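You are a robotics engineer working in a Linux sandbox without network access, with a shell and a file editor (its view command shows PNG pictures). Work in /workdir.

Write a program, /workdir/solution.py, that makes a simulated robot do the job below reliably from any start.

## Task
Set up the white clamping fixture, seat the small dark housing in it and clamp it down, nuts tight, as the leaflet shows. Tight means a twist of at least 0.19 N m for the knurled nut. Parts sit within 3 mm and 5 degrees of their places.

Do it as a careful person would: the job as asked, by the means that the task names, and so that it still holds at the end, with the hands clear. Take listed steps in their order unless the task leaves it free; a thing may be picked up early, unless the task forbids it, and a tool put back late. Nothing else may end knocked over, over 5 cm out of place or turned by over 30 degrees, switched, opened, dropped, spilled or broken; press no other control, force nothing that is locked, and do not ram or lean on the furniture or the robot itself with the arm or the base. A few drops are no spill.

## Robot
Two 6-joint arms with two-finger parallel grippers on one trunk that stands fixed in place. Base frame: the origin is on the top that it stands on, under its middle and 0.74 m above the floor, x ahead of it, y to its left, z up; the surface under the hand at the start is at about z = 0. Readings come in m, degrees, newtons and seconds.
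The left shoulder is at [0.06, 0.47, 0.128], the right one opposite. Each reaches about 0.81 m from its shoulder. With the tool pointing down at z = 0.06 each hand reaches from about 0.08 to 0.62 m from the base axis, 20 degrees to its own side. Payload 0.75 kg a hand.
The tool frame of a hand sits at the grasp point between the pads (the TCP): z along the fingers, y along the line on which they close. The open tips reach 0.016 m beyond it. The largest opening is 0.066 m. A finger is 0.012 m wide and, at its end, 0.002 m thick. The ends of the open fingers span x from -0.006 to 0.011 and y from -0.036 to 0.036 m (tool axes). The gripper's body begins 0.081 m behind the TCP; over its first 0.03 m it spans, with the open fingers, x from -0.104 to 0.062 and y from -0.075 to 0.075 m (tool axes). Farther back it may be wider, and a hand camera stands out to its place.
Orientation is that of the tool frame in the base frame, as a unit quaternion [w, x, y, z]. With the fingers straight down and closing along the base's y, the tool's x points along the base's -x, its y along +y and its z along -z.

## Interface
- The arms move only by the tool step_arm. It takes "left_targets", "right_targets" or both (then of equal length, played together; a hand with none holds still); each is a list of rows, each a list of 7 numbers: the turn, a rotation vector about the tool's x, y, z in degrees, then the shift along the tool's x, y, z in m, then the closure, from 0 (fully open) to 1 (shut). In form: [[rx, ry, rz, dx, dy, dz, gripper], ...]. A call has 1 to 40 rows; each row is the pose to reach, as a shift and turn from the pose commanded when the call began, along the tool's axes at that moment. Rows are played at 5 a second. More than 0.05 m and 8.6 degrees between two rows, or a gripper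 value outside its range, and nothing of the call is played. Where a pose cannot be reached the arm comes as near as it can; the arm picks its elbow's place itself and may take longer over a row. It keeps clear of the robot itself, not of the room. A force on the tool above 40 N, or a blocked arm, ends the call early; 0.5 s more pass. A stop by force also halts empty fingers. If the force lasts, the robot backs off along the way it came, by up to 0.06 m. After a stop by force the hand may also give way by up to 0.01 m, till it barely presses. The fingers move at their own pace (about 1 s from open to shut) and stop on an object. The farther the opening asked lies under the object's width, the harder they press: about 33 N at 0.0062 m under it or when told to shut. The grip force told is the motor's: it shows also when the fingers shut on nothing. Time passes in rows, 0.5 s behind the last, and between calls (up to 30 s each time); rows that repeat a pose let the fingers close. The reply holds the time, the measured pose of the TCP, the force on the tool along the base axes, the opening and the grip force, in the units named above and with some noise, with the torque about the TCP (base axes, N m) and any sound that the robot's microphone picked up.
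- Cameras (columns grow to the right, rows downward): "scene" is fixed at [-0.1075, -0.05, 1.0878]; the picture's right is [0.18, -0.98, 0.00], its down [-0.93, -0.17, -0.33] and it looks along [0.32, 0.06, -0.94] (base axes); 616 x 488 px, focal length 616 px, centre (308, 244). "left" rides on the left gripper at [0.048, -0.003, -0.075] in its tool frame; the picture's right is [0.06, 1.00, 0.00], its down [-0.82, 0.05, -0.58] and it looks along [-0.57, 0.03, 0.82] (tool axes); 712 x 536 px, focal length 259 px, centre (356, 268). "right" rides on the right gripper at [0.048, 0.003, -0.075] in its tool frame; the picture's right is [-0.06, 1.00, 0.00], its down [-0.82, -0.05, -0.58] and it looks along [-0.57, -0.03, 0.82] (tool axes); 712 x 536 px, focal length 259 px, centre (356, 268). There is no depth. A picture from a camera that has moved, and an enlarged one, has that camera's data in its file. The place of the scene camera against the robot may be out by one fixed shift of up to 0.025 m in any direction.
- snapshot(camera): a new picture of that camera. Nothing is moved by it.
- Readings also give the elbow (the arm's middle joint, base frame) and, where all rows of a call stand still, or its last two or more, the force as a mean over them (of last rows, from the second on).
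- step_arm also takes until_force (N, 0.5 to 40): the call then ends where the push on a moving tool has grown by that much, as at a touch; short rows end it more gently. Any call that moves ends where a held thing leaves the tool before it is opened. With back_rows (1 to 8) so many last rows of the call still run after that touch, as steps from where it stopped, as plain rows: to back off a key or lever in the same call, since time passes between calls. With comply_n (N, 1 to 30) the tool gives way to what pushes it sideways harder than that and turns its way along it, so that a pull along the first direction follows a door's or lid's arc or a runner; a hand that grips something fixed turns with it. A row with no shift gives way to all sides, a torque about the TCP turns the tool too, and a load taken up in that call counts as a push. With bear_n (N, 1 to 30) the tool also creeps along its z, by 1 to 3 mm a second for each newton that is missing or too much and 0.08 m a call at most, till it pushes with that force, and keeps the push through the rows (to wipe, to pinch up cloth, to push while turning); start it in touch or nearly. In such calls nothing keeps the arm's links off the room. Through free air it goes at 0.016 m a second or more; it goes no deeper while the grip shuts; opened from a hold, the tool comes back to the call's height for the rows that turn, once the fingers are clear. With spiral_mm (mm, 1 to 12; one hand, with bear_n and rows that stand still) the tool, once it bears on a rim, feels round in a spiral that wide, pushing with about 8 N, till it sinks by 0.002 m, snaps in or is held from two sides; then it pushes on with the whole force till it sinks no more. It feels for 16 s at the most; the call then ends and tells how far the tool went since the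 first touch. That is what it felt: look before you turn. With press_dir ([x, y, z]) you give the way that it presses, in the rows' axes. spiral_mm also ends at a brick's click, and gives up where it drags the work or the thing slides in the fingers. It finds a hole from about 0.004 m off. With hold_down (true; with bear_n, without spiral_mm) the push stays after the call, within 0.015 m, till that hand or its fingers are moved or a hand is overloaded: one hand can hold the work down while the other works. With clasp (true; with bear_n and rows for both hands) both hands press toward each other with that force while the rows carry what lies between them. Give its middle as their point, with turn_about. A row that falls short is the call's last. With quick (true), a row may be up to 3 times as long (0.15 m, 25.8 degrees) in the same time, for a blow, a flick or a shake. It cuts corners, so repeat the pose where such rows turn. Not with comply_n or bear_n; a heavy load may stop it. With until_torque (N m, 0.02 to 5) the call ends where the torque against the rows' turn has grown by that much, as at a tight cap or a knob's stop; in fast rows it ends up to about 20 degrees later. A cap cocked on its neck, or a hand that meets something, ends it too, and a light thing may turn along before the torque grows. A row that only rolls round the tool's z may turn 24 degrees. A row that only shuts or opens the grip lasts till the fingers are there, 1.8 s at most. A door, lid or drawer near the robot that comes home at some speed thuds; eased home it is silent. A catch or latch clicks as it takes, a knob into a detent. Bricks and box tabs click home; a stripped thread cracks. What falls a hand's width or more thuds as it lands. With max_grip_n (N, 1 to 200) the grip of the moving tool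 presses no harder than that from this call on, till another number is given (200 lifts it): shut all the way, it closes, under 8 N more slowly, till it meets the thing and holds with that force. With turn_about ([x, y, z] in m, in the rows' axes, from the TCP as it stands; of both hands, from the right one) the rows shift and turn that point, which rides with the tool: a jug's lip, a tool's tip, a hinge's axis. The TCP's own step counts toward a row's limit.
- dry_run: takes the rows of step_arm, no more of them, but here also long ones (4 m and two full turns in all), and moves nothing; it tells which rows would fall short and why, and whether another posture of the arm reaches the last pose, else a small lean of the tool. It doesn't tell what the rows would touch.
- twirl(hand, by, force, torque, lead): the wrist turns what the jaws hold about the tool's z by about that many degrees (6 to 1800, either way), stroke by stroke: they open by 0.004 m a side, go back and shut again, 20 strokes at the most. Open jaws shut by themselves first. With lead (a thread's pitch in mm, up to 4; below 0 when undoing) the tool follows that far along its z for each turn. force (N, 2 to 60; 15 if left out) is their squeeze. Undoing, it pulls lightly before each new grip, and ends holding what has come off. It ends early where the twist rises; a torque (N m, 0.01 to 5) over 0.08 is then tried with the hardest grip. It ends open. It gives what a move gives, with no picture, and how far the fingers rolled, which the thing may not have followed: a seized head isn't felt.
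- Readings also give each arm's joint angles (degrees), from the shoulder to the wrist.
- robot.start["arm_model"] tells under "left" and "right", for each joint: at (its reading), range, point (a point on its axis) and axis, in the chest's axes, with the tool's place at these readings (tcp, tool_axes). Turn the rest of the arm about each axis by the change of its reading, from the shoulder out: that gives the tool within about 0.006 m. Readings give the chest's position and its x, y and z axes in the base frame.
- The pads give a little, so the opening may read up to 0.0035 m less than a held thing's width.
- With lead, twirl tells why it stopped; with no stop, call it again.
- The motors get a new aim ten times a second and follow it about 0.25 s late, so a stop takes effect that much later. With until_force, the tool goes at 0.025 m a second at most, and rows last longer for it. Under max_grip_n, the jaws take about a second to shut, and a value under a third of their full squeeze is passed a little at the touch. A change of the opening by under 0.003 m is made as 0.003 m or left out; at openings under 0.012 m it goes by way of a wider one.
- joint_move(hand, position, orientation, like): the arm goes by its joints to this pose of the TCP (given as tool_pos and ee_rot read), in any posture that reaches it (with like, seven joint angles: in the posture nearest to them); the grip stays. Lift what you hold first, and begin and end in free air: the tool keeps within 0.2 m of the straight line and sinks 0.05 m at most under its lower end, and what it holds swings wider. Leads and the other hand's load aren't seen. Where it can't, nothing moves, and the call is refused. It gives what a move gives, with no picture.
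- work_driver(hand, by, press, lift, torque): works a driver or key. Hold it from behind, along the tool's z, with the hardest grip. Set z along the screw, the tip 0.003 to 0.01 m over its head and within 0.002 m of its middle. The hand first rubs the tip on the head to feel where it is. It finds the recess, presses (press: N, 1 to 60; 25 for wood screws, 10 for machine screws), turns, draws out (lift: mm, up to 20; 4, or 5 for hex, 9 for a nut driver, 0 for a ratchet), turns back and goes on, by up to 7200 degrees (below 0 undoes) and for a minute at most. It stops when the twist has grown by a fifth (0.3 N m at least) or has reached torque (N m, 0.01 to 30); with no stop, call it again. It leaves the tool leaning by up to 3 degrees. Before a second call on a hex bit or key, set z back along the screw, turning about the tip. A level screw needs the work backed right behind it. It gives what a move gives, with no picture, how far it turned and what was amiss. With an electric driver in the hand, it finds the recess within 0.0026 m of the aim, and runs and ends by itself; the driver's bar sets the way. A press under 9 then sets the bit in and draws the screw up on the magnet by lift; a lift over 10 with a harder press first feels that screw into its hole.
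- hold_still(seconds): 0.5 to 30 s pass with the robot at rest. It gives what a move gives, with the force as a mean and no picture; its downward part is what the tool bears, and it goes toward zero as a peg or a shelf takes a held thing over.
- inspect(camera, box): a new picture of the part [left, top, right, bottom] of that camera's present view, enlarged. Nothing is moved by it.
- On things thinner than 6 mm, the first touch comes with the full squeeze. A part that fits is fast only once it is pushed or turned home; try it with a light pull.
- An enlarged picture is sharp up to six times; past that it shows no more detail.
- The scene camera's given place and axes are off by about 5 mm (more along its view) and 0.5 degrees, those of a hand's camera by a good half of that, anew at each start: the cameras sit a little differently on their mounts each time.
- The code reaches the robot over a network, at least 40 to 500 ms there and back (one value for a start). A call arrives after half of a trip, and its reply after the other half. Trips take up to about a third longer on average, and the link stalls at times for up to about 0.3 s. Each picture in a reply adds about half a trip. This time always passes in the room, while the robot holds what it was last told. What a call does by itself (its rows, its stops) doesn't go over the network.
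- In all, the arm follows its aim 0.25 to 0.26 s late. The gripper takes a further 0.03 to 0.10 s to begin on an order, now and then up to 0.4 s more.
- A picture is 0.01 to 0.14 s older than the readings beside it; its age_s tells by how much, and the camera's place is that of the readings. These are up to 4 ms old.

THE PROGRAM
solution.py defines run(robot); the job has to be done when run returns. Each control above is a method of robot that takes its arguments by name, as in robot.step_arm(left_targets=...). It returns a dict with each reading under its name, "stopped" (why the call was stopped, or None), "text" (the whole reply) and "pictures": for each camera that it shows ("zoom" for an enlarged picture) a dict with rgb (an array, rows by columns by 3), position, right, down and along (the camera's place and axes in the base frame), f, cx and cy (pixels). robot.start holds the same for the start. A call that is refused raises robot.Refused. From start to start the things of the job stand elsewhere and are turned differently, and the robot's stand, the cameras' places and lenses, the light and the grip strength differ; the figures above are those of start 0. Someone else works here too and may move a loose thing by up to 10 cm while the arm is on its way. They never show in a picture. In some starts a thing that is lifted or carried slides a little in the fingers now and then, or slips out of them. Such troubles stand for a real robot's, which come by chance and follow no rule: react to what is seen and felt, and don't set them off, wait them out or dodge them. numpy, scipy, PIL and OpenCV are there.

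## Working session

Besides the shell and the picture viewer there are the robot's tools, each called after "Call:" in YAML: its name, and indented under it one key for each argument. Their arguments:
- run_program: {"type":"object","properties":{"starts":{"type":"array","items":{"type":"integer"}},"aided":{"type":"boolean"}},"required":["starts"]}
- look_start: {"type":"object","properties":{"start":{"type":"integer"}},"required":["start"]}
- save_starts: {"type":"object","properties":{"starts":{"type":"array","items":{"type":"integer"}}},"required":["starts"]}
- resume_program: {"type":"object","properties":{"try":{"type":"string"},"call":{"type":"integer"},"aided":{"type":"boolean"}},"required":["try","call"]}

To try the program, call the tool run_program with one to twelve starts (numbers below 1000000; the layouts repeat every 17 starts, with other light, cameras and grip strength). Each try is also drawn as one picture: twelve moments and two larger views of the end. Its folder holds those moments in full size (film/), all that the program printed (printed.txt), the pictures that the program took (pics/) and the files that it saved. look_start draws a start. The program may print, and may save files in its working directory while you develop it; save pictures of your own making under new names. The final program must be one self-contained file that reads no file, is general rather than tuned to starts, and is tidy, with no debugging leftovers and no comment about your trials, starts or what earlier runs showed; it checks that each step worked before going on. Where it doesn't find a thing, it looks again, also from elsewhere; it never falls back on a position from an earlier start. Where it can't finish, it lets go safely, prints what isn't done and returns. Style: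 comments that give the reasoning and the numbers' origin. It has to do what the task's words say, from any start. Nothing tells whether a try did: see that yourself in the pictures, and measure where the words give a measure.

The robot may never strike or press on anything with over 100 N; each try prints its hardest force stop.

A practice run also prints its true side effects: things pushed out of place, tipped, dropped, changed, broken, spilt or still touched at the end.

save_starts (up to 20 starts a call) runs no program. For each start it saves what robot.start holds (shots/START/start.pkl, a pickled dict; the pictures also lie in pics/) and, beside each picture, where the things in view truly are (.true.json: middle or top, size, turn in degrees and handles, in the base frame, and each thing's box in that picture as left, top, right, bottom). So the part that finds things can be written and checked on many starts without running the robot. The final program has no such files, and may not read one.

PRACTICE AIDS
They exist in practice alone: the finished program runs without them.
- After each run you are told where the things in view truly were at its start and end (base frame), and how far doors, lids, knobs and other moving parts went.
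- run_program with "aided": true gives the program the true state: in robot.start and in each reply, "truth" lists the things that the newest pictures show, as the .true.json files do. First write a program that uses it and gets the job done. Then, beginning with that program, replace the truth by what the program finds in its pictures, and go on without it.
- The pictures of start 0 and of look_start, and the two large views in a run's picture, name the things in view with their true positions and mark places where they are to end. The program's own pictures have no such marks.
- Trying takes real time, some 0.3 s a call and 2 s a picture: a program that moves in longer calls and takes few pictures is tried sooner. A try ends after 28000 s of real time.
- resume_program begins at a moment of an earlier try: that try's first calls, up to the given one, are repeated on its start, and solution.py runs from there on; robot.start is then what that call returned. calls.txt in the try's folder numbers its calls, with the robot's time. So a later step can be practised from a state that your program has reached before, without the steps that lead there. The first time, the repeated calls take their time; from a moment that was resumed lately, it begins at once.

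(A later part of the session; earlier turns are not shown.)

```bash
cd /workdir; cat src/h_plan.py
```

```text
# ---------------------------------------------------------------- choosing hand, grip and posture
# Every choice gets a cost: about 1 for something awkward, infinite for what can't be done.

LEANS = np.array([0, 3, 6, 9, 13, 18, 24, 30, 37, 44, -3, -6, -9, -13, -18, -24, -30, -37, -44]) * DEG
TIP_CORNERS = np.array([(-1.5, 0, 16), (8.5, 0, 16)]) * MM
CAMERA = np.array([48, 0, -75]) * MM
LOOK_BACK = 0.045  # the hand looks at a part from this far behind its grip
SIGHT = unit(TIP + LOOK_BACK * Z - CAMERA)  # the camera's line of sight to it then, in the tool's axes
LET_GO = 9 * MM  # by how much the fingers open to let go
RELAY = 2.5  # the cost of putting a part down on the mat to take it anew


def grips(kind):
    """The ways to hold a part, as poses of the tool in its frame. The tool may lean about the fingers' line."""
    leans = LEANS[np.abs(LEANS) < 20 * DEG] if kind is HOUSING else LEANS
    R = pointing_down(0, leans)
    corners = R @ TIP_CORNERS.T
    lower = TIP_CORNERS[corners[:, 2].argmin(1)]
    # A far leaning finger grips with its lower corner.
    middle = np.array([2.5, 0, 16]) * MM
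    touch = (R @ (middle + 0.6 * np.clip(np.abs(leans) / (20 * DEG) - 0.5, 0, 1)[:, None] * (lower - middle))[..., None])[..., 0]
    poses = pose(R, np.c_[-touch[:, :2], kind.tips - corners[:, 2].min(1)])
    if kind is HOUSING:
        # It is wider than the hand opens, so it is taken by its wall, where the fingers' line passes over its middle.
        # The fingers follow the wall's slope; else the housing would swing by that much as it is lifted.
        sites = [pose(rot(Z, yaw * DEG), np.r_[site, 0] * MM) @ turned(pose(rot(Z, turn)), rot(X, slope * DEG), 0.112 * Z)
                 for site, yaw, slope in (((16.5, 37.7), -25.3, -11.5), ((16.5, -38), 26.5, 7.5)) for turn in (0, np.pi)]
        return np.concatenate([site @ poses for site in sites])
    return poses


def slant(tools):
    """How far the fingers are from pointing straight down."""
    return np.pi - tilt(tools)


def effort(arm, relief, tools, shifts, gap):
    """The cost of each tool pose, and of the same poses shifted: for joints near their ends and for little room."""
    q = arm.solve(np.stack([shifted(tools, shift) for shift in shifts], -3))
    ease = arm.ease(q).min(-1)
    cost = np.where(ease < 0, np.inf, 2 * (1 - np.minimum(ease, 1)) ** 2)
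    able = np.isfinite(cost)
    if able.any():
        room = relief.room(arm, q[able].reshape(-1, 6), gap).reshape(-1, len(shifts)).min(1)
        cost[able] += np.where(room < 0, np.inf, np.interp(room, Relief.MARGINS, (3, 1.5, 0.7, 0.3, 0.1, 0)))
    return cost + 0.1 * np.abs(q[..., 0, 5] - arm.joints()[5])


def picks(arm, relief, part):
    """Tool poses that grip the part, and their costs: a row for each of its grips."""
    kind, T, roll = part.kind, part.T, 0
    if kind in STRAPS and tilt(T) > 14 * DEG:
        # A strap that leans far or lies on its side is taken across its width as seen from above.
        roll = np.arctan2(T[2, 1], T[2, 2])
        corners = apply(T, kind.shape.corners)
        T = pose(rot(Z, heading(T)), np.r_[(corners.min(0) + corners.max(0))[:2] / 2, corners[:, 2].min()])
    ways, extra = [pose()], [0]
    if kind in STRAPS:
        # Rolling the hand sideways helps with its reach, and gets a finger under a leaning strap.
        best = 0 if abs(roll) > 60 * DEG else np.clip(0.6 * roll, -20 * DEG, 20 * DEG)
        choices = list(itertools.product(np.array([0, 7, -7, 14, -14, 21, -21, 28, -28]) * DEG, (0, 2.5 * MM)))
        ways = [raised(turned(pose(), rot(X, angle), kind.tips * Z), lift + (kind.width / 2 + 3 * MM) * abs(np.sin(angle)))
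                for angle, lift in choices]
        extra = [((angle - best) / (12 * DEG)) ** 2 + lift / (2 * MM) for angle, lift in choices]
    ways, extra = (np.array(ways)[:, None] @ kind.turns).reshape(-1, 4, 4), np.repeat(extra, len(kind.turns))
    # In a tight spot the hand may come down off the part's middle: across it, or along a strap.
    offsets = [(0, 0, 0)] + [(along, across, 0) for along in ((0, 0.014, -0.014, 0.026, -0.026) if kind in STRAPS else [0])
                             for across in ((0, 3.5 * MM, -3.5 * MM) if kind is not HOUSING else [0])][1:]
    all_tools, costs = [], []
    for offset in offsets:
        tools = T @ ways @ shifted(grips(kind), offset)[:, None]
        cost = effort(arm, relief, tools, (0, -LOOK_BACK * tools[..., :3, 2]), kind.gap)
        for R in part.failed_grips:
            cost = cost + 1.5 * ((axes(tools) * R).sum((-1, -2)) > 1 + 2 * np.cos(20 * DEG))
        grazing = np.clip(np.arccos(-(axes(tools) @ SIGHT)[..., 2]) / (10 * DEG) - 4.5, 0, None)
        all_tools.append(tools)
        costs.append(cost + extra + (slant(tools) / (30 * DEG)) ** 2 + grazing ** 2 + np.abs(offset) @ (1 / 0.014, 1 / 0.0035, 0))
        if costs[0].min() < 2 or arm.ease(arm.solve(tools)).max() < 0:
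            break
    return np.concatenate(all_tools, 1), np.concatenate(costs, 1)


def placings(arm, relief, seat, fixture, held):
    """Tool poses that have the part in its seat, and their costs: a row for each way that it may lie in the hand."""
    kind = seat.kind
    tools = fixture @ seat.T @ kind.turns @ inverse(held)[:, None]
    cost = effort(arm, relief, tools, np.outer(np.linspace(seat.release, seat.hover, 3), Z), min(kind.width + 8 * MM, arm.OPENING))
    sideways = 0 if kind is HOUSING else np.abs(tools[..., 2, 1]) / np.sin(8 * DEG)
    # A small part's distance from the camera is hard to tell. Seen aslant, that shows as an error to the side;
    # and a nut that is seen end-on can't be told from one that stands a few mm higher.
    aslant = np.arccos(-held[:, :3, 2] @ unit(TIP - 0.008 * Z - CAMERA))[:, None] / DEG
    awkward = np.abs(aslant - np.clip(aslant, *{WASHER: (0, 33), NUT: (22, 36)}.get(kind, (0, 180)))) / 6
    return tools, cost + (slant(tools) / (18 * DEG)) ** 2 + sideways ** 2 + awkward ** 2


def round_stud(bench, nut, z, arms):
    """Of these arms the best, and its most upright pose with the fingertips at this level round a nut's stud."""
    relief, middle, options = Relief(bench.things(without=[nut])), np.r_[nut.T[:2, 3], z + 0.008], []
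    for arm in arms:
        R = pointing_down(np.arctan2(*(middle - arm.shoulder)[1::-1]), np.arange(0, 25) * DEG)
        tools = pose(R, middle - 0.008 * R[..., 2])
        options.append((arm, *cheapest(tools, effort(arm, relief, tools, [0], NUT.gap) + (slant(tools) / (5 * DEG)) ** 2)))
    arm, T, cost = min(options, key=lambda option: option[2])
    if not np.isfinite(cost):
        raise Trouble('no hand gets at a nut from above')
    return arm, T


def cheapest(tools, cost):
    index = np.unravel_index(cost.argmin(), cost.shape)
    return tools[index], cost[index]


def choose(bench, seat):
    """The arm and the part for a seat, what each of its grips costs later on, and which arm seats such a part best."""
    relief, held = Relief(bench.things()), inverse(grips(seat.kind))
    later = {arm: placings(arm, relief, seat, bench.fixture, held)[1].min(1) for arm in bench.arms}
    seater = min(bench.arms, key=lambda arm: later[arm].min())
    options = []
    for part in bench.spare(seat.kind):
        relief = Relief(bench.things(without=[part]))
        for arm in bench.arms:
            onward = np.minimum(later[arm], later[seater].min() + RELAY)
            cost = (picks(arm, relief, part)[1].min(1) + onward).min() + 10 * (arm is part.handed_over_by) + 6 * part.doubts
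            options.append((cost, arm, part, onward))
    cost, arm, part, onward = min(options, key=lambda option: option[0], default=(np.inf,) * 4)
    if not np.isfinite(cost):
        for part in bench.spare(seat.kind):
            bench.doubt(part)
        raise Trouble(f'no way to bring a {seat.kind.name} to its place')
    return arm, part, onward, seater, later[seater]


def hemmed_in(bench):
    """Of the parts that come after the housing, those that will be much harder to get at once it is seated."""
    housing, found = bench.spare(HOUSING), []
    for part in [part for kind in (BAR, WASHER, NUT) for part in bench.spare(kind) if apart(part.T, bench.fixture) < 0.22]:
        now = Relief(bench.things(without=[part]))
        then = Relief(bench.things(without=[part] + housing) + bench.to_come())
        cost, arm = min(((picks(arm, now, part)[1].min(), arm) for arm in bench.arms), key=lambda option: option[0])
        if min(picks(arm, then, part)[1].min() for arm in bench.arms) > cost + RELAY:
            found.append((arm, part))
    return found


def lowest_points(arm):
    """What may meet the mat as a part is put down: its corners and the opened fingertips, in the tool's frame."""
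    part = arm.part
    return np.vstack([apply(part.held, part.kind.shape.corners), *[TIP_CORNERS + k * (arm.gap + LET_GO) * Y for k in (0.5, -0.5)]])


def resting_place(bench, arm, taker, onward=0):
    """A tool pose that stands the held part on free mat, where the taker can get at it with a grip that suits it later on."""
    part, relief, later = arm.part, Relief(bench.things()), Relief(bench.things() + bench.to_come())
    kind = part.kind
    spots = box(np.arange(0.08, 0.5, 0.01), np.arange(-0.42, 0.43, 0.01), [0])
    from_any, from_tall = (cv2.distanceTransform((later.maps[0] <= level).astype(np.uint8), cv2.DIST_L2, 5)[tuple(later.cells(spots).T)]
                           * later.CELL for level in (0, LOW - 0.01))
    free = np.minimum(from_any - (kind.foot + kind.width / 2) / 2, from_tall - kind.size / 2)
    crowded = np.where(free < 0.006, np.inf, 2 * np.clip(1 - free / 0.04, 0, 1) ** 2 + np.clip(1.5 - from_tall / 0.08, 0, 1) ** 2)
    rough = crowded + length(spots - place(part.T))
    for hand in (arm, taker):
        outward = np.arctan2(*(spots - hand.shoulder)[:, 1::-1].T)
        rough += np.clip(1.5 - hand.ease(hand.solve(pose(pointing_down(outward), spots + 0.06 * Z))), 0, None)

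    # A strap that lies rolled in the hand needn't be set down level: from well under its tipping angle it falls flat.
    rolls = np.array({PACKING: [0, 15, -15, 30, -30, 42, -42, 52, -52], BAR: [0, 15, -15, 30, -30], SADDLE: [0, 12, -12]}.get(kind, [0])) * DEG
    yaws = pose(rot(Z, np.arange(0, 360, 15) * DEG))
    tools = yaws @ pose(rot(X, rolls))[:, None] @ inverse(part.held)
    tools = raised(tools, -apply(tools, lowest_points(arm))[..., 2].min(-1))
    extra = (rolls[:, None] / (25 * DEG)) ** 2 + (tools[..., 2, 1] / np.sin(25 * DEG)) ** 2
    takes = yaws[:1 if kind.round else None, None, None] @ kind.turns[:, None] @ grips(kind)
    footprint = kind.shape.skin[kind.shape.skin[:, 2] < LOW] * (1, 1, 0)
    options = []
    while len(options) < 8 and np.isfinite(rough.min()):
        best = rough.argmin()
        spot, cost = spots[best], crowded[best] + length(spots[best] - place(part.T))
        rough[length(spots - spot) < 0.015] = np.inf
        under = later.maps[3][tuple(np.moveaxis(later.cells(apply(yaws, footprint) + spot), -1, 0))]  # with 6 mm to spare
        there = shifted(tools, spot)
        cost = cost + np.where(under.any(1), np.inf, 0) + extra + effort(arm, relief, there, (0, 0.03 * Z), arm.gap + LET_GO)
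        if np.isfinite(cost.min()):
            taking = effort(taker, later, shifted(takes, spot), (0, 0.03 * Z), kind.gap) + (slant(takes) / (30 * DEG)) ** 2
            options.append(cheapest(there, cost + (taking + np.minimum(onward, 2 * RELAY)).min((1, 2))))
            options = [option for option in options if np.isfinite(option[1])]
    if not options:
        raise Trouble(f'no place to put the {kind.name} down')
    return min(options, key=lambda option: option[1])[0]


def viewpoint(bench, point, distance, unlike=None):
    """An arm, and a pose from which its camera has the point just in front of the fingertips; if need be, from a new side."""
    relief = Relief(bench.things())
    tools = shifted(WASHER.turns @ grips(WASHER)[:, None] @ pose(p=-distance * Z), point)
    cost = (slant(tools) / (20 * DEG)) ** 2 + (0 if unlike is None else 2 * np.cos(heading(tools) - heading(unlike)))
    options = [(arm, *cheapest(tools, cost + effort(arm, relief, tools, [0], arm.OPENING))) for arm in bench.arms]
    arm, T, cost = min(options, key=lambda option: option[2])
    return (arm, T) if np.isfinite(cost) else (None, None)
```

```bash
cd /workdir; sed -n 1,250p src/i_job.py
```

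```text
# ---------------------------------------------------------------- the job

class Job:
    def __init__(self, robot):
        self.link = Link(robot)
        self.bench = Bench(self.link)
        self.parked = set()
        self.seated = {}
        self.lost_near = None
        self.rounds = 0  # of tightening
        self.steps = [('find the fixture and the parts', 'get_ready')]
        for seat in SEATS:
            if seat.kind is HOUSING:
                self.steps.append(('make room round the housing', 'clear_the_way'))
            self.steps.append((f'put on a {seat.kind.name}', 'screw_on' if seat.kind is NUT else 'fill', seat))
        self.steps += [('tighten the nuts', 'tighten'), ('take the hands away', 'withdraw')]

    # -- moving

    def checked(self, arm, stopped):
        """Raises Trouble if a move was cut short or the part in the hand is gone."""
        if arm.part is not None and (arm.gap < 0.3 * min(arm.part.kind.width, 0.012) or 'left the' in (stopped or '')):
            part, arm.part = arm.part, None
            self.bench.loose.remove(part)
            self.lost_near = place(arm.tool()) * (1, 1, 0)
            raise Trouble(f'the {part.kind.name} slipped out of the hand ({stopped})')
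        if stopped:
            raise Trouble(f'the {arm.side} arm stopped: {stopped}')

    def line(self, arm, T, step=0.02, **options):
        self.checked(arm, arm.line(T, step, **options))

    def travel(self, arm, T, gap=None):
        """Takes the tool to a pose by a free way. Only one arm is out at a time; the other waits beside its foot."""
        for other in self.bench.arms:
            if other is not arm and self.parked:
                self.park(other)
        self.parked.discard(arm)
        arm.renew_aim()
        self.checked(arm, arm.follow(Relief(self.bench.things()).route(arm, arm.within(arm.solve(T))), gap=gap))

    def park(self, arm):
        if arm not in self.parked:
            arm.renew_aim()
            T = pose(pointing_down(arm.outward * 10 * DEG), (0.28, arm.outward * 0.52, 0.28))
            self.checked(arm, arm.follow(Relief(self.bench.things()).route(arm, arm.solve(T))))
            self.parked.add(arm)

    # -- getting to know the bench

    def get_ready(self):
        bench = self.bench
        for arm in bench.arms:
            self.park(arm)
            bench.measure_fingers(arm)
        view = bench.overview()
        fit = find_fixture(view)
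        if fit.support < 0.55:
            raise Trouble('the fixture is not to be seen')
        bench.fixture = pose(rot(Z, heading(fit.T)), place(fit.T) * (1, 1, 0))
        view.T = bench.scene_pose = bench.fixture @ inverse(fit.T) @ view.T
        leaflet = find_leaflet(view, bench.fixture)
        if leaflet.support > 0.4:  # an arm may hide half of it
            bench.leaflet = inverse(bench.fixture) @ leaflet.T
        for arm in bench.arms:
            self.calibrate(arm)
        self.search(KINDS)
        note('stock', parts=[(p.kind.name, p.T, p.score) for p in bench.loose], fixture=bench.fixture)  # DEV

    def calibrate(self, arm):
        """Looks at the fixture from six quite different postures, and learns from that where the hand truly is."""
        bench, good = self.bench, 0
        # Turn of the waist from the fixture, how far short of it and how high the wrist is, and the camera's yaw.
        for side, short, height, yaw in ((0, 0.04, 0.5, 0), (-16, 0.03, 0.43, 10), (0, 0.2, 0.4, -50),
                                         (16, 0.02, 0.44, -90), (-6, 0.03, 0.43, -160), (4, 0.02, 0.46, 45)):
            middle = apply(bench.fixture, 0.05 * Z)
            way = (middle - arm.shoulder) * (1, 1, 0)
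            radius = min(length(way), np.sqrt(0.6 ** 2 - (height - arm.shoulder[2]) ** 2)) - short
            wrist = (arm.shoulder + radius * rot(Z, side * arm.outward * DEG) @ unit(way)) * (1, 1, 0) + height * Z
            R = pointing(middle - wrist, heading(bench.fixture) + yaw * arm.outward * DEG)
            T = pose(R, wrist + arm.HAND * R[:, 2])
            if Relief(bench.things()).room(arm, arm.within(arm.solve(T))[None], arm.gap)[0] < 0.015:
                continue
            self.travel(arm, T)
            view = bench.look(arm)
            fit = bench.fit_fixture(view, [3 * DEG] * 3 + [0.02] * 3, (24, 16, 12, 8, 5, 3, 2))
            if fit.support < 0.65 or not good:
                fit = max(fit, find_fixture(view, bench.fixture), key=lambda fit: fit.support)
            if fit.support > 0.6 and fit.points > 150:
                bench.sight(arm, view, fit)
                bench.calibrate()
                good += 1
        if good < 3:
            raise Trouble(f'the {arm.side} hand does not see the fixture')

    def search(self, kinds):
        """Looks for the missing parts of these kinds: with the scene camera, then with the hands from place to place."""
        bench, near, self.lost_near = self.bench, self.lost_near, None
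        for arm in bench.arms:
            self.park(arm)
        for point in box((0.12, 0.42), (-0.42, -0.14, 0.14, 0.42), [0]):
            bench.take_stock(bench.overview(point, 0.42), kinds)
        # First where the robot's head, the studs and the housing hide most from the scene camera.
        places = np.vstack([box([0.1], (0.12, -0.12), [0]), apply(bench.fixture, box([0.11], (0.1, -0.2), [0])),
                            box((0.2, 0.42), (0.35, -0.35, 0.1, -0.1, 0.5, -0.5), [0]), box([0.03], (0.28, -0.28), [0])])
        if near is not None:
            places = np.vstack([near, places[length(places - near).argsort()]])
        for point in places:
            if not bench.lacking(kinds):
                break
            arm, T = viewpoint(bench, point, 0.19)
            if arm is not None:
                self.travel(arm, T, arm.OPENING)
                bench.take_stock(bench.look(arm), bench.lacking(kinds))

    # -- handling a part

    def look_at_load(self, arm, anew=False):
        """Measures how the part lies in the hand; it may have turned as the fingers shut, or slid since."""
        part, tool = arm.part, arm.tool()
        kind, T = part.kind, tool @ part.held
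        view = self.bench.look(arm, apply(T, kind.height * Z), min(1.15 * kind.size + 0.02, 0.17))
        # Between the pads it can turn about the fingers' line and slide along them, and little else.
        grip = apply(tool, TIP - 0.003 * Z)
        freedom = np.block([[axes(tool), np.zeros((3, 3))], [np.cross(axes(tool).T, place(T) - grip).T, axes(tool)]])
        freedom = freedom * np.r_[np.array([4, 6, 3]) * DEG, np.array([3, 0.5, 1.5]) * MM]
        spread = freedom @ freedom.T
        # Most likely it lies as it did. A wide search could take the edges of what is behind it for its own.
        fit = fit_shape(kind.shape, view, T, spread, view.pixels_for((1.2, 1, 0.8), place(T)))
        if anew or fit.support < 0.7:
            fit = max(fit, fit_part(view, kind, [T], spread), key=lambda fit: fit.support)
        if fit.support < 0.75:
            changes = [(0, turn, 0, shift, 0, 0) for turn, shift in ((1.2, 0), (-1.2, 0), (3, 0), (-3, 0), (0, 1.3), (0, -1.3))]
            guesses = [nudged(T, freedom @ change) for change in np.array(changes)]
            if anew and kind is not HOUSING:
                roll = np.arctan2(part.held[1, 2], -part.held[2, 2])
                guesses += [turned(T, rot(tool[:3, 0], flat - roll), apply(T, kind.height / 2 * Z))
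                            for flat in ([0] if abs(roll) < 14 * DEG else [0, roll / 2, np.sign(roll) * np.pi / 2])]
            fit = max(fit, fit_part(view, kind, guesses, spread), key=lambda fit: fit.support)
        note('load', kind=kind.name, before=part.held, after=inverse(tool) @ fit.T, support=fit.support, gap=arm.gap)  # DEV
        if fit.support > 0.35:
            part.held = inverse(tool) @ fit.T
        part.T = tool @ part.held
        return fit.support > 0.35

    def look_closely(self, arm, part):
        """Renews the pose of the part in front of the hand."""
        bench, kind = self.bench, part.kind
        view = bench.look(arm, apply(part.T, kind.height * Z), kind.size + 0.04)
        found = [seen for seen in find_parts(view, kind, bench.ground(), True, 0.2 * (kind.sure > 0.55)) if apart(seen.T, part.T) < 0.025]
        if not found:
            fit = fit_part(view, kind, [part.T], [0.02, 0.02, 0.1, 0.005, 0.005, 0.003])
            found = [fit] if fit.support > max(kind.sure, 0.6) and not mistaken(view, fit.T, kind) else []
        if not found:
            bench.doubt(part)
            bench.take_stock(bench.look(arm), AMBER if kind in AMBER else [kind])
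            self.lost_near = place(part.T) * (1, 1, 0) if bench.lacking([kind]) else None
            raise Trouble(f'the {kind.name} is not where it was seen')
        note('pick', kind=kind.name, before=part.T, after=found[0].T, tool=arm.tool())  # DEV
        part.T, part.doubts, part.score = found[0].T, 0, max(part.score, 1)
        bench.settle(part)

    def come_down(self, arm, z):
        """Lowers the fingertips to this level, and eases off if they press on what lies there."""
        self.checked(arm, arm.lower(TIP, z, 1.2 * MM))
        for _ in range(3):
            if arm.read('contact_force')[2] > 14:  # more than the joints' friction shows
                arm.line(raised(arm.tool(), 0.5 * MM), free=False)

    def pick(self, arm, part, onward):
        """onward: what each of the part's grips will cost later on."""
        bench, kind = self.bench, part.kind
        for attempt in range(3):
            tools, cost = picks(arm, Relief(bench.things(without=[part])), part)
            T, cost = cheapest(tools, cost + onward[:, None])
            if not np.isfinite(cost):
                raise Trouble(f'the {arm.side} hand can not get at the {kind.name}')
            behind = T @ pose(p=-LOOK_BACK * Z)
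            move = difference(behind, arm.tool())
            if attempt and length(move[3:]) < 0.015 and length(move[:3]) < 12 * DEG:
                break
            part.failed_grips.append(axes(T))  # till it has worked
            self.travel(arm, behind, arm.OPENING if kind is HOUSING else kind.gap)
            part.failed_grips.pop()
            self.look_closely(arm, part)
        part.failed_grips.append(axes(T))
        # Stop just over the part, correct, then go down.
        over = kind.height - kind.tips + 3 * MM
        self.line(arm, raised(T, over), gap=kind.gap)
        arm.trim(raised(T, over), TIP, 0.7 * MM if kind.round else 1.2 * MM)
        # Heights are known to some 2 mm only. So for a thin part the tips aim lower, and stop on what it lies on.
        self.come_down(arm, apply(T, TIP)[2] - max(0, 6.5 * MM - (kind.height - kind.tips)))
        if apply(arm.tool(), TIP)[2] - apply(T, TIP)[2] > max(4 * MM, 0.6 * (kind.height - kind.tips)):
            raise Trouble(f'the fingers do not get down beside the {kind.name}')
        if arm.grip(kind.width - 4 * MM if kind is PAD else 0):
            arm.line(raised(arm.tool(), 1 * MM), free=False)
            arm.grip(kind.width - 4 * MM if kind is PAD else 0)
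        note('grip', kind=kind.name, want=T, got=arm.tool(), gap=arm.gap, force=arm.read('grasp_force'), F=arm.read('contact_force'))  # DEV
        if not 0.3 * min(kind.width, 0.012) < arm.gap < kind.width + 5 * MM or arm.read('grasp_force') < 3:
            raise Trouble(f'the fingers shut to {arm.gap / MM:.0f} mm on the {kind.name}')
        part.failed_grips.pop()
        held = inverse(arm.tool()) @ part.T
        middle = apply(held, kind.height / 2 * Z) if kind is not HOUSING else apply(held, apply(inverse(part.T) @ T, TIP))
        arm.part, part.held = part, shifted(held, -middle[1] * Y)
        self.line(arm, raised(arm.tool(), 0.015), 0.008, free=False)
        self.line(arm, raised(arm.tool(), 0.03 if kind is HOUSING else 0.015))
        self.look_at_load(arm, anew=True)

    def let_go(self, arm, rise):
        """Opens the fingers a little and draws them up."""
        part, arm.part = arm.part, None
        part.T, part.held = arm.tool() @ part.held, None
        arm.grip(HOUSING.gap if part.kind is HOUSING else min(arm.gap + LET_GO, arm.OPENING))
        self.line(arm, raised(arm.tool(), rise), free=False)
        return part

    def put_down(self, arm, taker, onward=0):
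        T = resting_place(self.bench, arm, taker, onward)
        self.travel(arm, raised(T, 0.025))
        held = arm.part.held
        self.look_at_load(arm)
        T = T @ held @ inverse(arm.part.held)
        T = raised(T, -apply(T, lowest_points(arm))[:, 2].min())
        self.line(arm, raised(T, 0.008), 0.01)
        self.come_down(arm, apply(T, TIP)[2])
        part = self.let_go(arm, 0.03)
        part.T = pose(rot(Z, heading(part.T)), place(part.T) * (1, 1, 0))
        part.handed_over_by, part.failed_grips = None if taker is arm else arm, []

    def aim_at(self, arm, seat, fixture):
        """The tool pose, nearest to the present one, that has the held part in its seat."""
        part, goal = arm.part, fixture @ seat.T
        turn = wrap(heading(arm.tool() @ part.held) - heading(goal), 2 * np.pi / len(seat.kind.turns))
        yaw = heading(arm.tool() @ part.held) - heading(goal) - (0 if seat.kind.round else turn)
        return goal @ pose(rot(Z, yaw)) @ inverse(part.held)

    def line_up(self, arm, seat, planned):
        """From the hover, brings the part to just over its entry. Returns the tool's pose for the seated part.

        Part and fixture are measured by the same camera from the same spot, so that the arm's errors cancel.
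        """
        bench, part = self.bench, arm.part
        self.look_at_load(arm)
        view = bench.look(arm)
        view.ignore(part.kind.shape, part.T)
        fit = bench.fit_fixture(view)
        fixture = fit.T if fit.support > 0.5 else bench.fixture
        T = self.aim_at(arm, seat, fixture)
```

```bash
cd /workdir; sed -n 251,490p src/i_job.py
```

```text
        note('aim', kind=part.kind.name, fixture=bench.fixture, local=fit.T, support=fit.support, points=fit.points, T=T)  # DEV
        if length(difference(T, planned)[:2]) > 12 * DEG:
            raise Trouble(f'the {part.kind.name} has turned in the fingers')
        if apart(T, arm.tool()) > 4 * MM:
            self.line(arm, raised(T, seat.hover))
        self.line(arm, raised(T, seat.entry + 4 * MM), 0.008)
        if part.kind is HOUSING:
            self.look_at_load(arm)
            T = self.aim_at(arm, seat, fixture)
        return T

    def insert(self, arm, seat, planned):
        part, kind = arm.part, seat.kind
        self.travel(arm, raised(planned, seat.hover))
        for attempt in range(6):
            T = self.line_up(arm, seat, planned)
            held = part.held

            def height():
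                return (arm.tool() @ held)[2, 3] - (T @ held)[2, 3]

            # Later tries feel round the place, in case the pictures are misread in the same way each time.
            arm.trim(shifted(T, (attempt > 1) * 1.2 * MM * rot(Z, 1.6 * attempt) @ X), place(held), 0.5 * MM)
            # The arm is soft, about 1 N a mm: a part that is caught on the entry is pressed gently, and stays high.
            depth = max(seat.entry - 8 * MM, seat.release)
            self.checked(arm, arm.lower(place(held), (T @ held)[2, 3] + depth, 3 * MM))
            note('enter', kind=kind.name, short=height() - seat.inside, off=difference(arm.tool() @ held, T @ held), force=arm.read('contact_force'))  # DEV
            # Or it tips over in the fingers. The tilt of a round part is hard to measure.
            if height() < seat.inside and (kind is PAD or not self.look_at_load(arm) or tilt(part.T) < (20 if kind.round else 10) * DEG):
                break
            self.line(arm, raised(arm.tool(), seat.hover - height()), free=False)
        else:
            raise Trouble(f'the {kind.name} does not go in')
        part.held = held
        if depth > seat.release + 0.1 * MM:
            self.line(arm, raised(T, seat.release), 0.012, free=False)
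        note('seated', kind=kind.name, short=height() - seat.release, off=difference(arm.tool() @ part.held, T @ part.held), force=arm.read('contact_force'))  # DEV
        self.let_go(arm, min(seat.hover, seat.entry + 0.02) - seat.release + 0.01)
        self.confirm(arm, part, seat)

    def is_at(self, arm, kind, goal):
        """Whether the hand sees a part at this pose on the fixture. The fixture, seen from the same spot, refines the calibration."""
        bench = self.bench
        arm.grip(arm.OPENING)
        view = bench.look(arm)
        fit = bench.fit_fixture(view)
        if fit.support > 0.6 and fit.points > 100:
            bench.sight(arm, view, fit)
            bench.calibrate()
        goal = bench.fixture @ goal
        view = bench.look(arm, apply(goal, kind.height * Z), min(1.15 * kind.size + 0.02, 0.17))
        if kind is PAD:
            # Down in the cup its edge is in the shade, but its colour shows.
            share = np.average(view.colour('red'), weights=kind.shape.silhouette(view, goal) * (1 - view.blind) + 1e-6)
            note('pad', share=share)  # DEV
            return share > 0.2
        fit = fit_part(view, kind, [goal], [0.05, 0.05, 0.03, 0.001, 0.001, 0.004])
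        note('confirm', kind=kind.name, support=fit.support, error=difference(fit.T, goal), points=fit.points)  # DEV
        return fit.support > 0.5

    def confirm(self, arm, part, seat):
        """Checks in a picture that the part is in its seat; if it is not seen there, once more from another side."""
        bench, kind = self.bench, seat.kind
        goal = raised(seat.T, THREAD_START - seat.T[2, 3]) if kind is NUT else seat.T
        part.T = bench.fixture @ goal
        bench.loose.remove(part)
        bench.placed.append(part)
        self.seated[seat] = part
        if not self.is_at(arm, kind, goal):
            arm, T = viewpoint(bench, apply(part.T, kind.height * Z), max(0.05, 0.2 - part.T[2, 3]), unlike=arm.tool())
            if arm is not None:
                self.travel(arm, T, arm.OPENING)
            if arm is None or not self.is_at(arm, kind, goal):
                self.write_off(seat)

    def write_off(self, seat):
        part = self.seated.pop(seat)
        self.bench.placed.remove(part)
        self.lost_near = place(part.T) * (1, 1, 0)
        raise Trouble(f'the {part.kind.name} is not in its place')

    def fill(self, seat):
        """Brings one part to its seat, by way of the mat if no single grip does for both ends."""
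        bench, kind = self.bench, seat.kind
        for _ in range(4):
            if seat in self.seated:
                return
            if self.lost_near is not None or all(part.doubts for part in bench.spare(kind)):
                self.search([kind])
            arm, part, onward, seater, later = choose(bench, seat)
            self.pick(arm, part, onward)
            T, cost = cheapest(*placings(arm, Relief(bench.things()), seat, bench.fixture, part.held[None]))
            note('plan', kind=kind.name, side=arm.side, cost=cost, relay=later.min() + RELAY, slant=slant(T))  # DEV
            if cost <= later.min() + RELAY + 0.5:
                return self.insert(arm, seat, T)
            self.put_down(arm, seater, later)
        raise Trouble(f'no grip of the {kind.name} suits its place')

    def clear_the_way(self):
        for arm, part in hemmed_in(self.bench):
            self.pick(arm, part, np.zeros(len(grips(part.kind))))
            self.put_down(arm, arm)

    # -- nuts

    def wind(self, arm, seat, level, step):
        """Turns a nut down to this level, by this angle a row, or till it begins to bear.

        The wrist alone turns, stroke by stroke, while the nut slides down between the pads. (The robot's own twirl
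        lets this soft arm sink with every stroke.) The turns, counted from the thread's start, tell the nut's
        height better than a picture from above.
        """
        nut, end = self.seated[seat], 160 * DEG
        while nut.T[2, 3] > level + 0.05 * MM and not nut.bears:
            self.checked(arm, arm.play([arm.aim] + [arm.spun(-end)] * 3, [NUT.gap] * 3 + [0]))
            if arm.gap < NUT.width / 2 and nut.T[2, 3] > THREAD_START - THREAD_LEAD:
                self.write_off(seat)
            self.check_nut_grip(arm)
            stroke = min(2 * np.pi * (nut.T[2, 3] - level) / THREAD_LEAD, 2 * end)
            stopped = arm.play(np.linspace(arm.aim, arm.spun(stroke - end), 2 + int(stroke / step))[1:], until_torque=0.18)
            nut.T = raised(nut.T, -THREAD_LEAD * (arm.joints()[5] + end) / (2 * np.pi))
            note('stroke', z=nut.T[2, 3] / MM, tip=apply(arm.tool(), TIP * Z) / MM, slant=slant(arm.tool()) / DEG, gap=arm.gap / MM, F=arm.read('contact_force'), M=arm.twist, stopped=stopped and stopped[:30])  # DEV
            nut.bears = 'torque' in (stopped or '') and nut.T[2, 3] < seat.T[2, 3] + 4 * MM
            self.checked(arm, None if nut.bears else stopped)

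    def check_nut_grip(self, arm):
        if abs(arm.gap - NUT.width) > 5 * MM:
            raise Trouble(f'the fingers shut to {arm.gap / MM:.0f} mm on a nut')

    def draw_tight(self, arm, nut):
        """Turns a nut in small steps till it is tight. Returns how far it has given since it last was, or infinity.

        A stop on torque comes so late that the fingers would roll off a tight nut; so the twist is read at rest.
        The knurl grips best with the fingers turned as they were the last time.
        """
        before, nut.tight_at = nut.tight_at, None
        start = -50 * DEG if before is None else wrap(before, np.pi) - 8 * DEG
        self.checked(arm, arm.play([arm.aim, arm.spun(start - 10 * DEG), arm.spun(start), arm.spun(start)], NUT.gap))
        friction = arm.twist
        self.checked(arm, arm.grip(0))
        self.check_nut_grip(arm)
        most, best = 0, start
        for spin in np.arange(start + 4 * DEG, min(start + 100 * DEG, 164 * DEG), 4 * DEG):
            self.checked(arm, arm.play([arm.spun(spin)] * 2))
            twist = arm.twist - friction
            most, best = max((most, best), (twist, spin))
            note('step', angle=(spin - start) / DEG, spin=(arm.joints()[5] - start) / DEG, twist=twist, friction=friction, gap=arm.gap / MM, F=arm.read('contact_force'), yaw=[t['yaw'] for t in self.link.state.get('truth', []) if 'nut' in t['name'] and length(t['centre'] - place(arm.tool())) < 0.03])  # DEV
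            # 0.19 N m are asked for, and the reading is good to some 0.03. Where the twist falls again, the pads slip.
            if twist > 0.28 or most > max(0.24, twist + 0.09):
                nut.tight_at = best
                break
        return np.inf if before is None or nut.tight_at is None else best - start - 8 * DEG

    def turn_nut(self, seat, level, firmly):
        """Turns a nut down to this level; firmly: and draws it tight if it bears. Returns how far it gave then."""
        nut, angle = self.seated[seat], np.inf
        arm, T = round_stud(self.bench, nut, THREAD_START - MM, self.bench.arms)
        _, above = round_stud(self.bench, nut, THREAD_START + NUT.height + 8 * MM, [arm])
        self.travel(arm, above, NUT.gap)
        arm.trim(above, TIP * Z, 1.2 * MM)
        self.line(arm, T, 0.008)
        arm.trim(T, 0.008 * Z, 0.7 * MM)
        self.wind(arm, seat, level, (10 if firmly else 23) * DEG)
        if firmly and nut.bears:
            angle = self.draw_tight(arm, nut)
        arm.grip(NUT.gap)
        self.checked(arm, arm.follow(arm.straight(pose(axes(above) @ rot(Z, arm.joints()[5] - arm.solve(above)[5]), place(above))), 0.015, free=False))
        note('nut', k=SEATS.index(seat) - 13, z=nut.T[2, 3] / MM, angle=angle / DEG, bears=nut.bears)  # DEV
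        return angle

    def screw_on(self, seat):
        """Puts a nut on and runs it down to just over its washer."""
        self.fill(seat)
        self.turn_nut(seat, seat.T[2, 3] + MM, False)

    def tighten(self):
        """The bars rock on the housing, and the housing on its soft pad. So the nuts are drawn down crosswise,
        a millimetre a round, till none of them gives any more."""
        seats = [SEATS[k] for k in (-4, -1, -3, -2)]
        while self.rounds < 9:
            given = [self.turn_nut(seat, seat.T[2, 3] - self.rounds * MM, True) for seat in seats]
            self.rounds += 1
            if max(given) < 14 * DEG:
                return
        raise Trouble('the nuts do not get tight')

    # -- the whole job

    def recover(self):
        """Frees the hands after a step has gone wrong."""
        for arm in self.bench.arms:
            if arm not in self.parked:
                if arm.part is None:
                    arm.grip(min(arm.gap + 0.012, arm.OPENING))
                arm.line(raised(arm.tool(), 0.03), free=False)
                if arm.part is not None:
                    self.put_down(arm, arm)

    def persist(self, step, *arguments, tries=8):
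        for attempt in range(tries):
            try:
                if attempt:
                    self.recover()
                return step(*arguments)
            except Trouble as trouble:
                if attempt == tries - 1:
                    raise
                print(f'Trying again: {trouble}.')

    def give_up(self, trouble):
        left = collections.Counter(step[0] for step in self.steps)
        print(f'Giving up: {trouble}. Not done:', '; '.join(what + f' ({n} times)' * (n > 1) for what, n in left.items()) + '.')
        for step in (self.recover, self.withdraw):
            try:
                self.persist(step, tries=2)
            except Trouble as trouble:
                print(f'The hands are not clear: {trouble}.')

    def withdraw(self):
        for arm in self.bench.arms:
            self.park(arm)

    def work(self):
        while self.steps:
            checkpoint(self, self.steps[0][0])  # DEV
            _, step, *arguments = self.steps[0]
            self.persist(getattr(self, step), *arguments)
            self.steps.pop(0)


def run(robot):
    job = Job(robot)
    try:
        job.work()
    except Trouble as trouble:
        job.give_up(trouble)
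```

```bash
cd /workdir; cat src/c_things.py; cat dev/harness.py
```

```text
# ---------------------------------------------------------------- the things of the job
# All sizes are in mm and were measured in enlarged pictures of the parts. A part's frame sits in the
# middle of its underside, with x along its length; the fixture's sits on the bench between the studs.

STUDS = [(x, y) for y in (78, -78) for x in (29, -29)]
STUD_TOP, PLATE_TOP, BLOCK_TOP = 173, 20, 89
CUP_HOLE = (-8, -8.3)
NOSE = (5.5, -8.2)
TIP = np.array([3.5, 0, 16]) * MM  # midway between the fingertips, in the tool's frame


def bolt_heads():
    return [(lathe([(3.5, PLATE_TOP), (3.5, PLATE_TOP + 3)], bolt, 12), Shape.DARK) for bolt in itertools.product((-58, 58), (-212, 114))]


def fixture_shape():
    solids = [(slab(70, 175, 8, (0, PLATE_TOP - 0.6), (0, -49)), Shape.UNSEEN)]
    solids += bolt_heads()
    solids += [(box((-40, 40), (y - 9, y + 9), (PLATE_TOP, BLOCK_TOP)), Shape.ANY) for y in (-78, 78)]
    for stud in STUDS:
        solids += [(lathe([(3.8, BLOCK_TOP), (3.8, 155.5)], stud, 16), Shape.ANY),
                   (lathe([(4, 155), (4, 170.5), (3, STUD_TOP)], stud, 16), Shape.ANY)]
    return Shape(solids, [(rounded_box(70, 175, 8, PLATE_TOP, (0, -49)), Z, Shape.BRIGHT),
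                          (ring(10.1, PLATE_TOP - 0.6, CUP_HOLE), Z, Shape.DARK),
                          (ring(20.8, PLATE_TOP - 0.6, (-5.3, -168.6)), Z, Shape.DARK)])


def strap_shape(thickness, colour, *extra):
    """A 78 x 14 mm strap with two stud holes; seen from either face."""
    holes = [(ring(4.9, z, (x, 0)), side, Shape.ANY) for x in (-29, 29) for z, side in ((thickness, Z), (0, -Z))]
    return Shape([(slab(38.75, 6.75, 2, (0, thickness)), Shape.COLOUR), *extra], holes, colour)


def saddle_shape():
    horn = np.array([(x, y, z) for x, z in ((0, 6), (18, 24), (21, 24), (21, 6)) for y in (-7, 7)], float)
    return strap_shape(6, 'blue', (horn, Shape.COLOUR), (horn * (-1, 1, 1), Shape.COLOUR))


FLANGE = np.array([(-21.5, 50.8), (-5.5, 50.8), (1.5, 49.2), (36.5, 32.6), (40.3, 29), (45.2, 18.5), (46.3, 13),
                   (46.3, -14), (44.8, -19.5), (40, -29.5), (36.8, -32.3), (2, -50), (-3, -51), (-21, -51),
                   (-25.5, -49.7), (-44.2, -30.5), (-49.3, -18.5), (-50.7, -12), (-50.7, 11), (-49.2, 17.5),
                   (-42.8, 32), (-39.8, 36), (-26.5, 49)])
OPENING = np.array([(-18, 43), (-6, 43), (-1.5, 41.8), (31.5, 26.3), (34.3, 23.5), (37.3, 16.8), (38.2, 12),
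                    (38.2, -12.5), (37.2, -17), (34.6, -23), (32, -25.5), (0, -42), (-4, -43.1), (-18.5, -43.1),
                    (-22, -42), (-37, -26), (-41.6, -17), (-42.8, -11), (-42.8, 11), (-41.8, 15.5), (-36.5, 27),
                    (-34, 30.3), (-22, 41.8)])


def housing_shape():
    """Black on the whole, so only the bright machined flange and its two lugs count as edges."""
    long_lug = np.array([(-50.7, -7.5), (-60, -7.3), (-70, -3.3), (-72.2, 0), (-70, 3.2), (-60, 7.1), (-50.7, 7.4)])
    short_lug = np.array([(46.3, 7.5), (55.7, 7.4), (61.6, 5.3), (63.6, 0), (61.6, -5.1), (55.7, -7.1), (46.3, -7.4)])
    outline = np.vstack([FLANGE[:7], short_lug, FLANGE[7:18], long_lug, FLANGE[18:]])
    bowl = np.vstack([at_level(FLANGE, 119.6), at_level(0.95 * FLANGE, 85), ring(24, 45, NOSE, 12)])
    tubes = lathe([(19, -84), (19, 84)], n=12)[:, [2, 1, 0]] + (0, 0, 100)
    solids = [bowl, tubes, lathe([(20, 0), (22, 45)], NOSE, 12)]
    return Shape([(solid, Shape.UNSEEN) for solid in solids],
                 [(at_level(outline, 120), Z, Shape.BRIGHT), (at_level(OPENING, 120), Z, Shape.DARK)])


def finger_shape(gap):
    """Both fingers in the tool frame: a wedge that thins to the tip, and the bow at its root."""
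    wedge = np.array([(8.5, 0, 16), (-1.5, 0, 16), (8.5, 1.5, 16), (-1.5, 1.5, 16),
                      (21.7, 4.3, -41), (22.5, 17.6, -40), (-18.9, 2.5, -58), (-18.9, 22, -58)])
    bow = np.array([(x, y, z) for x, z in ((22, -41), (27.5, -46), (28.5, -53), (26, -80), (-20, -80), (-20, -56))
                    for y in (2.5, 28)])
    return Shape([((solid + (0, gap / MM / 2, 0)) * (1, side, 1), contrast)
                  for solid, contrast in ((wedge, Shape.DARK), (bow, Shape.UNSEEN)) for side in (1, -1)])


LOW = 0.045  # the housing's bowl spreads out above this height; all other parts are lower


class Kind:
    """A kind of part.

    width: across the grip. tips: height of the fingertips over its underside. symmetry: how many turns about
    its upright axis look alike. sure: the share of its outline that a picture has to confirm.
    """

    def __init__(self, name, count, shape, width, tips, symmetry, sure):
        self.name, self.count, self.shape, self.sure = name, count, shape, sure
        self.width, self.tips = width * MM, tips * MM
        self.gap = min(self.width + (22 if symmetry == 1 else 14) * MM, 0.066)  # of the fingers on their way down
        self.size = 2 * length(shape.corners[:, :2]).max()
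        self.foot = length(shape.corners[shape.corners[:, 2] <= LOW, :2]).max()
        self.height = shape.corners[:, 2].max()
        self.round = symmetry > 2
        self.turns = pose(rot(Z, np.arange(symmetry) * 2 * np.pi / symmetry))


ROUND = 24  # a round part is tried in steps of 15 degrees
CUP = Kind('locating cup', 1, Shape([(lathe([(26.8, 10), (26.8, 28.6)]), Shape.UNSEEN), (lathe([(9.8, 0), (9.8, 10)]), Shape.UNSEEN)],
                                    [(ring(26.6, 29), Z, Shape.ANY), (ring(22.2, 29), Z, Shape.ANY)]), 54, 16, ROUND, 0.6)
PAD = Kind('nose pad', 1, Shape([(lathe([(19.5, 0), (19.5, 3)]), Shape.COLOUR)], [(ring(5.7, 3), Z, Shape.ANY)], 'red'), 39, 0, ROUND, 0.4)
PACKING = Kind('packing piece', 2, strap_shape(6, 'amber'), 14, 0, 2, 0.45)
SADDLE = Kind('vee saddle', 2, saddle_shape(), 14, 0, 2, 0.45)
HOUSING = Kind('housing', 1, housing_shape(), 8, 104, 1, 0.6)
BAR = Kind('clamp bar', 2, strap_shape(12, 'amber'), 14, 4.5, 2, 0.45)
WASHER = Kind('thick washer', 4, Shape([(lathe([(11, 0), (11, 4.5), (10.5, 5)]), Shape.UNSEEN)],
                                       [(ring(10.6, 5), Z, Shape.ANY), (ring(4.7, 4.9), Z, Shape.ANY)]), 22, 0, ROUND, 0.8)
NUT = Kind('knurled nut', 4, Shape([(lathe([(12.4, 5), (12.4, 18.3), (11.9, 19)]), Shape.ANY), (lathe([(9, 0), (9, 5)]), Shape.UNSEEN)],
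                                   [(ring(11.8, 19), Z, Shape.ANY), (ring(4.6, 18.8), Z, Shape.ANY)]), 25.5, 3, ROUND, 0.62)
KINDS = CUP, PAD, PACKING, SADDLE, HOUSING, BAR, WASHER, NUT
STRAPS, AMBER = (PACKING, SADDLE, BAR), (PACKING, BAR)

FIXTURE, BOLTS = fixture_shape(), Shape(bolt_heads())
# What is fixed round the fixture, in its frame: the pad's rack with its pedestal, the packing pieces' rack, the
# walls behind and to the left, and the next station with its own parts and leaflet.
NEXT_STATION = -330
BENCH_EDGE = -45  # in the base frame; the mat ends just behind the robot's pole
STATION = Shape([(solid, Shape.UNSEEN) for solid in (
    box((45, 115), (157, 289), (0, 12)), lathe([(15, 0), (15, 22)], (80, 257), 12), box((-45, 0), (172, 262), (0, 8)),
    box((365, 500), (-1200, 1100), (0, 900)), box((-700, 500), (995, 1100), (0, 900)),
    box((-48, 72), (-390, -335), (0, 65)), box((-150, 60), (-1200, -420), (0, 60)), box((60, 160), (-1200, -435), (0, 130)),
    np.array([(x, y, z) for x, z in ((140, 0), (290, 270), (365, 0)) for y in (-1200, -455)], float))])
# The leaflet is an A3 board that leans back by 30 degrees on a stand; its frame sits in the middle of its foot.
LEAFLET = Shape([(np.array([(x + back, y, z) for x, z in ((0, 5), (150, 265)) for back in (0, 2) for y in (-212, 212)], float),
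                  Shape.BRIGHT), (np.array([(x, y, z) for x, z in ((4, 0), (154, 260), (200, 0)) for y in (-205, 205)], float),
                                  Shape.UNSEEN)])
# The robot's own pole, which leans back, and the feet of its arms, in the base frame.
STAND = Shape([(solid, Shape.UNSEEN) for solid in (
    lathe([(44, 0), (44, 12), (28, 40)], n=12), np.vstack([ring(20, 0, n=12), ring(20, 600, (-180, 0), 12)]),
    *[lathe(profile, (60, y), 12) for y in (-470, 470) for profile in ([(108, 0), (108, 15)], [(72, 0), (72, 150)])])])


class Part:
    """One part and where it is. held: its pose in the tool's frame while it is carried."""

    def __init__(self, kind, T, score=1.0):
        self.kind, self.T, self.score = kind, T, score
        self.held = None
        self.doubts = 0  # how often a close look has found nothing here
        self.handed_over_by = None  # the arm that has put it down for the other one
        self.failed_grips = []  # the tool's axes
        self.bears = False  # of a nut: it has come down on its washer
        self.tight_at = None  # of a nut: the wrist's spin at which it was last found tight


class Seat:
    """Where a part belongs, in the fixture's frame.

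    Heights are those of the part's underside: at the hover it is free of everything, at the entry it meets
    what guides it, a lead lower it is surely in, and at the release the fingers let go.
    """

    def __init__(self, kind, centre, z, entry, hover=None, lead=4.5, release=None, yaw=0):
        self.kind, self.T = kind, pose(rot(Z, yaw * DEG), np.r_[centre, z] * MM)
        self.entry, self.inside = (entry - z) * MM, (entry - lead - z) * MM
        self.hover = self.entry + 14 * MM if hover is None else (hover - z) * MM
        self.release = 0.5 * MM if release is None else (release - z) * MM


THREAD_START, THREAD_LEAD = 168.3 * MM, 1.25 * MM  # a nut slides this far down its M8 stud without being turned

# In the leaflet's order. The fingers don't fit into the cup, so the pad is let go in its mouth; over a packing
# piece the hand's body would come down on the studs, so it slides the last 4 mm by itself.
SEATS = [Seat(CUP, CUP_HOLE, 11, PLATE_TOP), Seat(PAD, CUP_HOLE, 24.5, 40, lead=-3.5, release=40),
         *[Seat(PACKING, (0, y), BLOCK_TOP, STUD_TOP, release=BLOCK_TOP + 4) for y in (78, -78)],
         *[Seat(SADDLE, (0, y), 95, STUD_TOP, release=97) for y in (78, -78)],
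         Seat(HOUSING, (0.2, -2.8), 27, 39, hover=105, yaw=-90),
         *[Seat(BAR, (0, y), 143.5, STUD_TOP, release=144.5) for y in (78, -78)],
         *[Seat(WASHER, stud, 155.5, STUD_TOP, release=159) for stud in STUDS],
         *[Seat(NUT, stud, 160.5, STUD_TOP, lead=1.7, release=165) for stud in STUDS]]


# ---- dev harness (not part of the final program)
import pickle, time, traceback, io
LOG=[]
def note(kind_,**k): LOG.append(('note:'+kind_,k,{'pictures':{}}))
def _strip(r):
    r=dict(r); P={}
    for c,p in r.get('pictures',{}).items():
        p=dict(p); p['png']=cv2.imencode('.png',np.asarray(p.pop('rgb'))[:,:,::-1],[cv2.IMWRITE_PNG_COMPRESSION,1])[1]; P[c]=p
    r['pictures']=P; return r
_f=open('log.pk','wb')
def _dump():
    while LOG: pickle.dump(LOG.pop(0),_f)
    _f.flush()
_call=Link.call
NCALL=[0]; FIRST=[True]
def _logged(self,name,**a):
    if NCALL[0]>1350: print('DEV: too many calls'); raise SystemExit
    if FIRST[0]: LOG.append(('start',{},_strip(self.robot.start))); FIRST[0]=False
    r=_call(self,name,**a); NCALL[0]+=1; s=_strip(r); s['n']=NCALL[0]; LOG.append((name,a,s)); _dump(); return r
Link.call=_logged
_print=print
def print(*a,**k): note('print',text=' '.join(map(str,a))); _print(f'[{NCALL[0]}]',*a,**k)
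class _P(pickle.Pickler):
    def persistent_id(self,o):
        if isinstance(o,Kind): return ('kind',o.name)
        if isinstance(o,Seat): return ('seat',SEATS.index(o))
        if isinstance(o,Link): return ('link',0)
        if isinstance(o,type) and o.__name__ in ('Job','Bench','Arm','Part'): return ('class',o.__name__)
    def reducer_override(self,o):
        if type(o).__name__ in ('Job','Bench','Arm','Part'): return (object.__new__,(type(o),),o.__dict__)
        return NotImplemented
def checkpoint(job,tag):
    note('checkpoint',tag=tag,n=NCALL[0],left=len(job.steps))
    lens=[a.lens for a in job.bench.arms]+[job.bench.scene_lens]
    small=[dict(l,rgb=np.zeros(l['rgb'].shape,np.uint8)) for l in lens]
    job.bench.arms[0].lens,job.bench.arms[1].lens,job.bench.scene_lens=small
    b=io.BytesIO(); _P(b).dump(job); import zlib; open(f'state_{NCALL[0]}.pz','wb').write(zlib.compress(b.getvalue()))
def restore(robot,path):
    import zlib
    link=Link(robot); NCALL[0]=int(path.split('_')[-1][:-3])
    class U(pickle.Unpickler):
        def persistent_load(self,i):
            return {'kind':lambda:[k for k in KINDS if k.name==i[1]][0],'seat':lambda:SEATS[i[1]],'link':lambda:link,'class':lambda:globals()[i[1]]}[i[0]]()
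    job=U(io.BytesIO(zlib.decompress(open(path,'rb').read()))).load()
    if 'left_tool_pos' not in link.state: link.call('hold_still',seconds=.5)
    return job
_run=run
def run(robot):
    t=time.process_time()
    try: _run(robot)
    except SystemExit: pass
    except Exception: print(traceback.format_exc()[-900:])
    note('end',cpu=time.process_time()-t); _dump()
```

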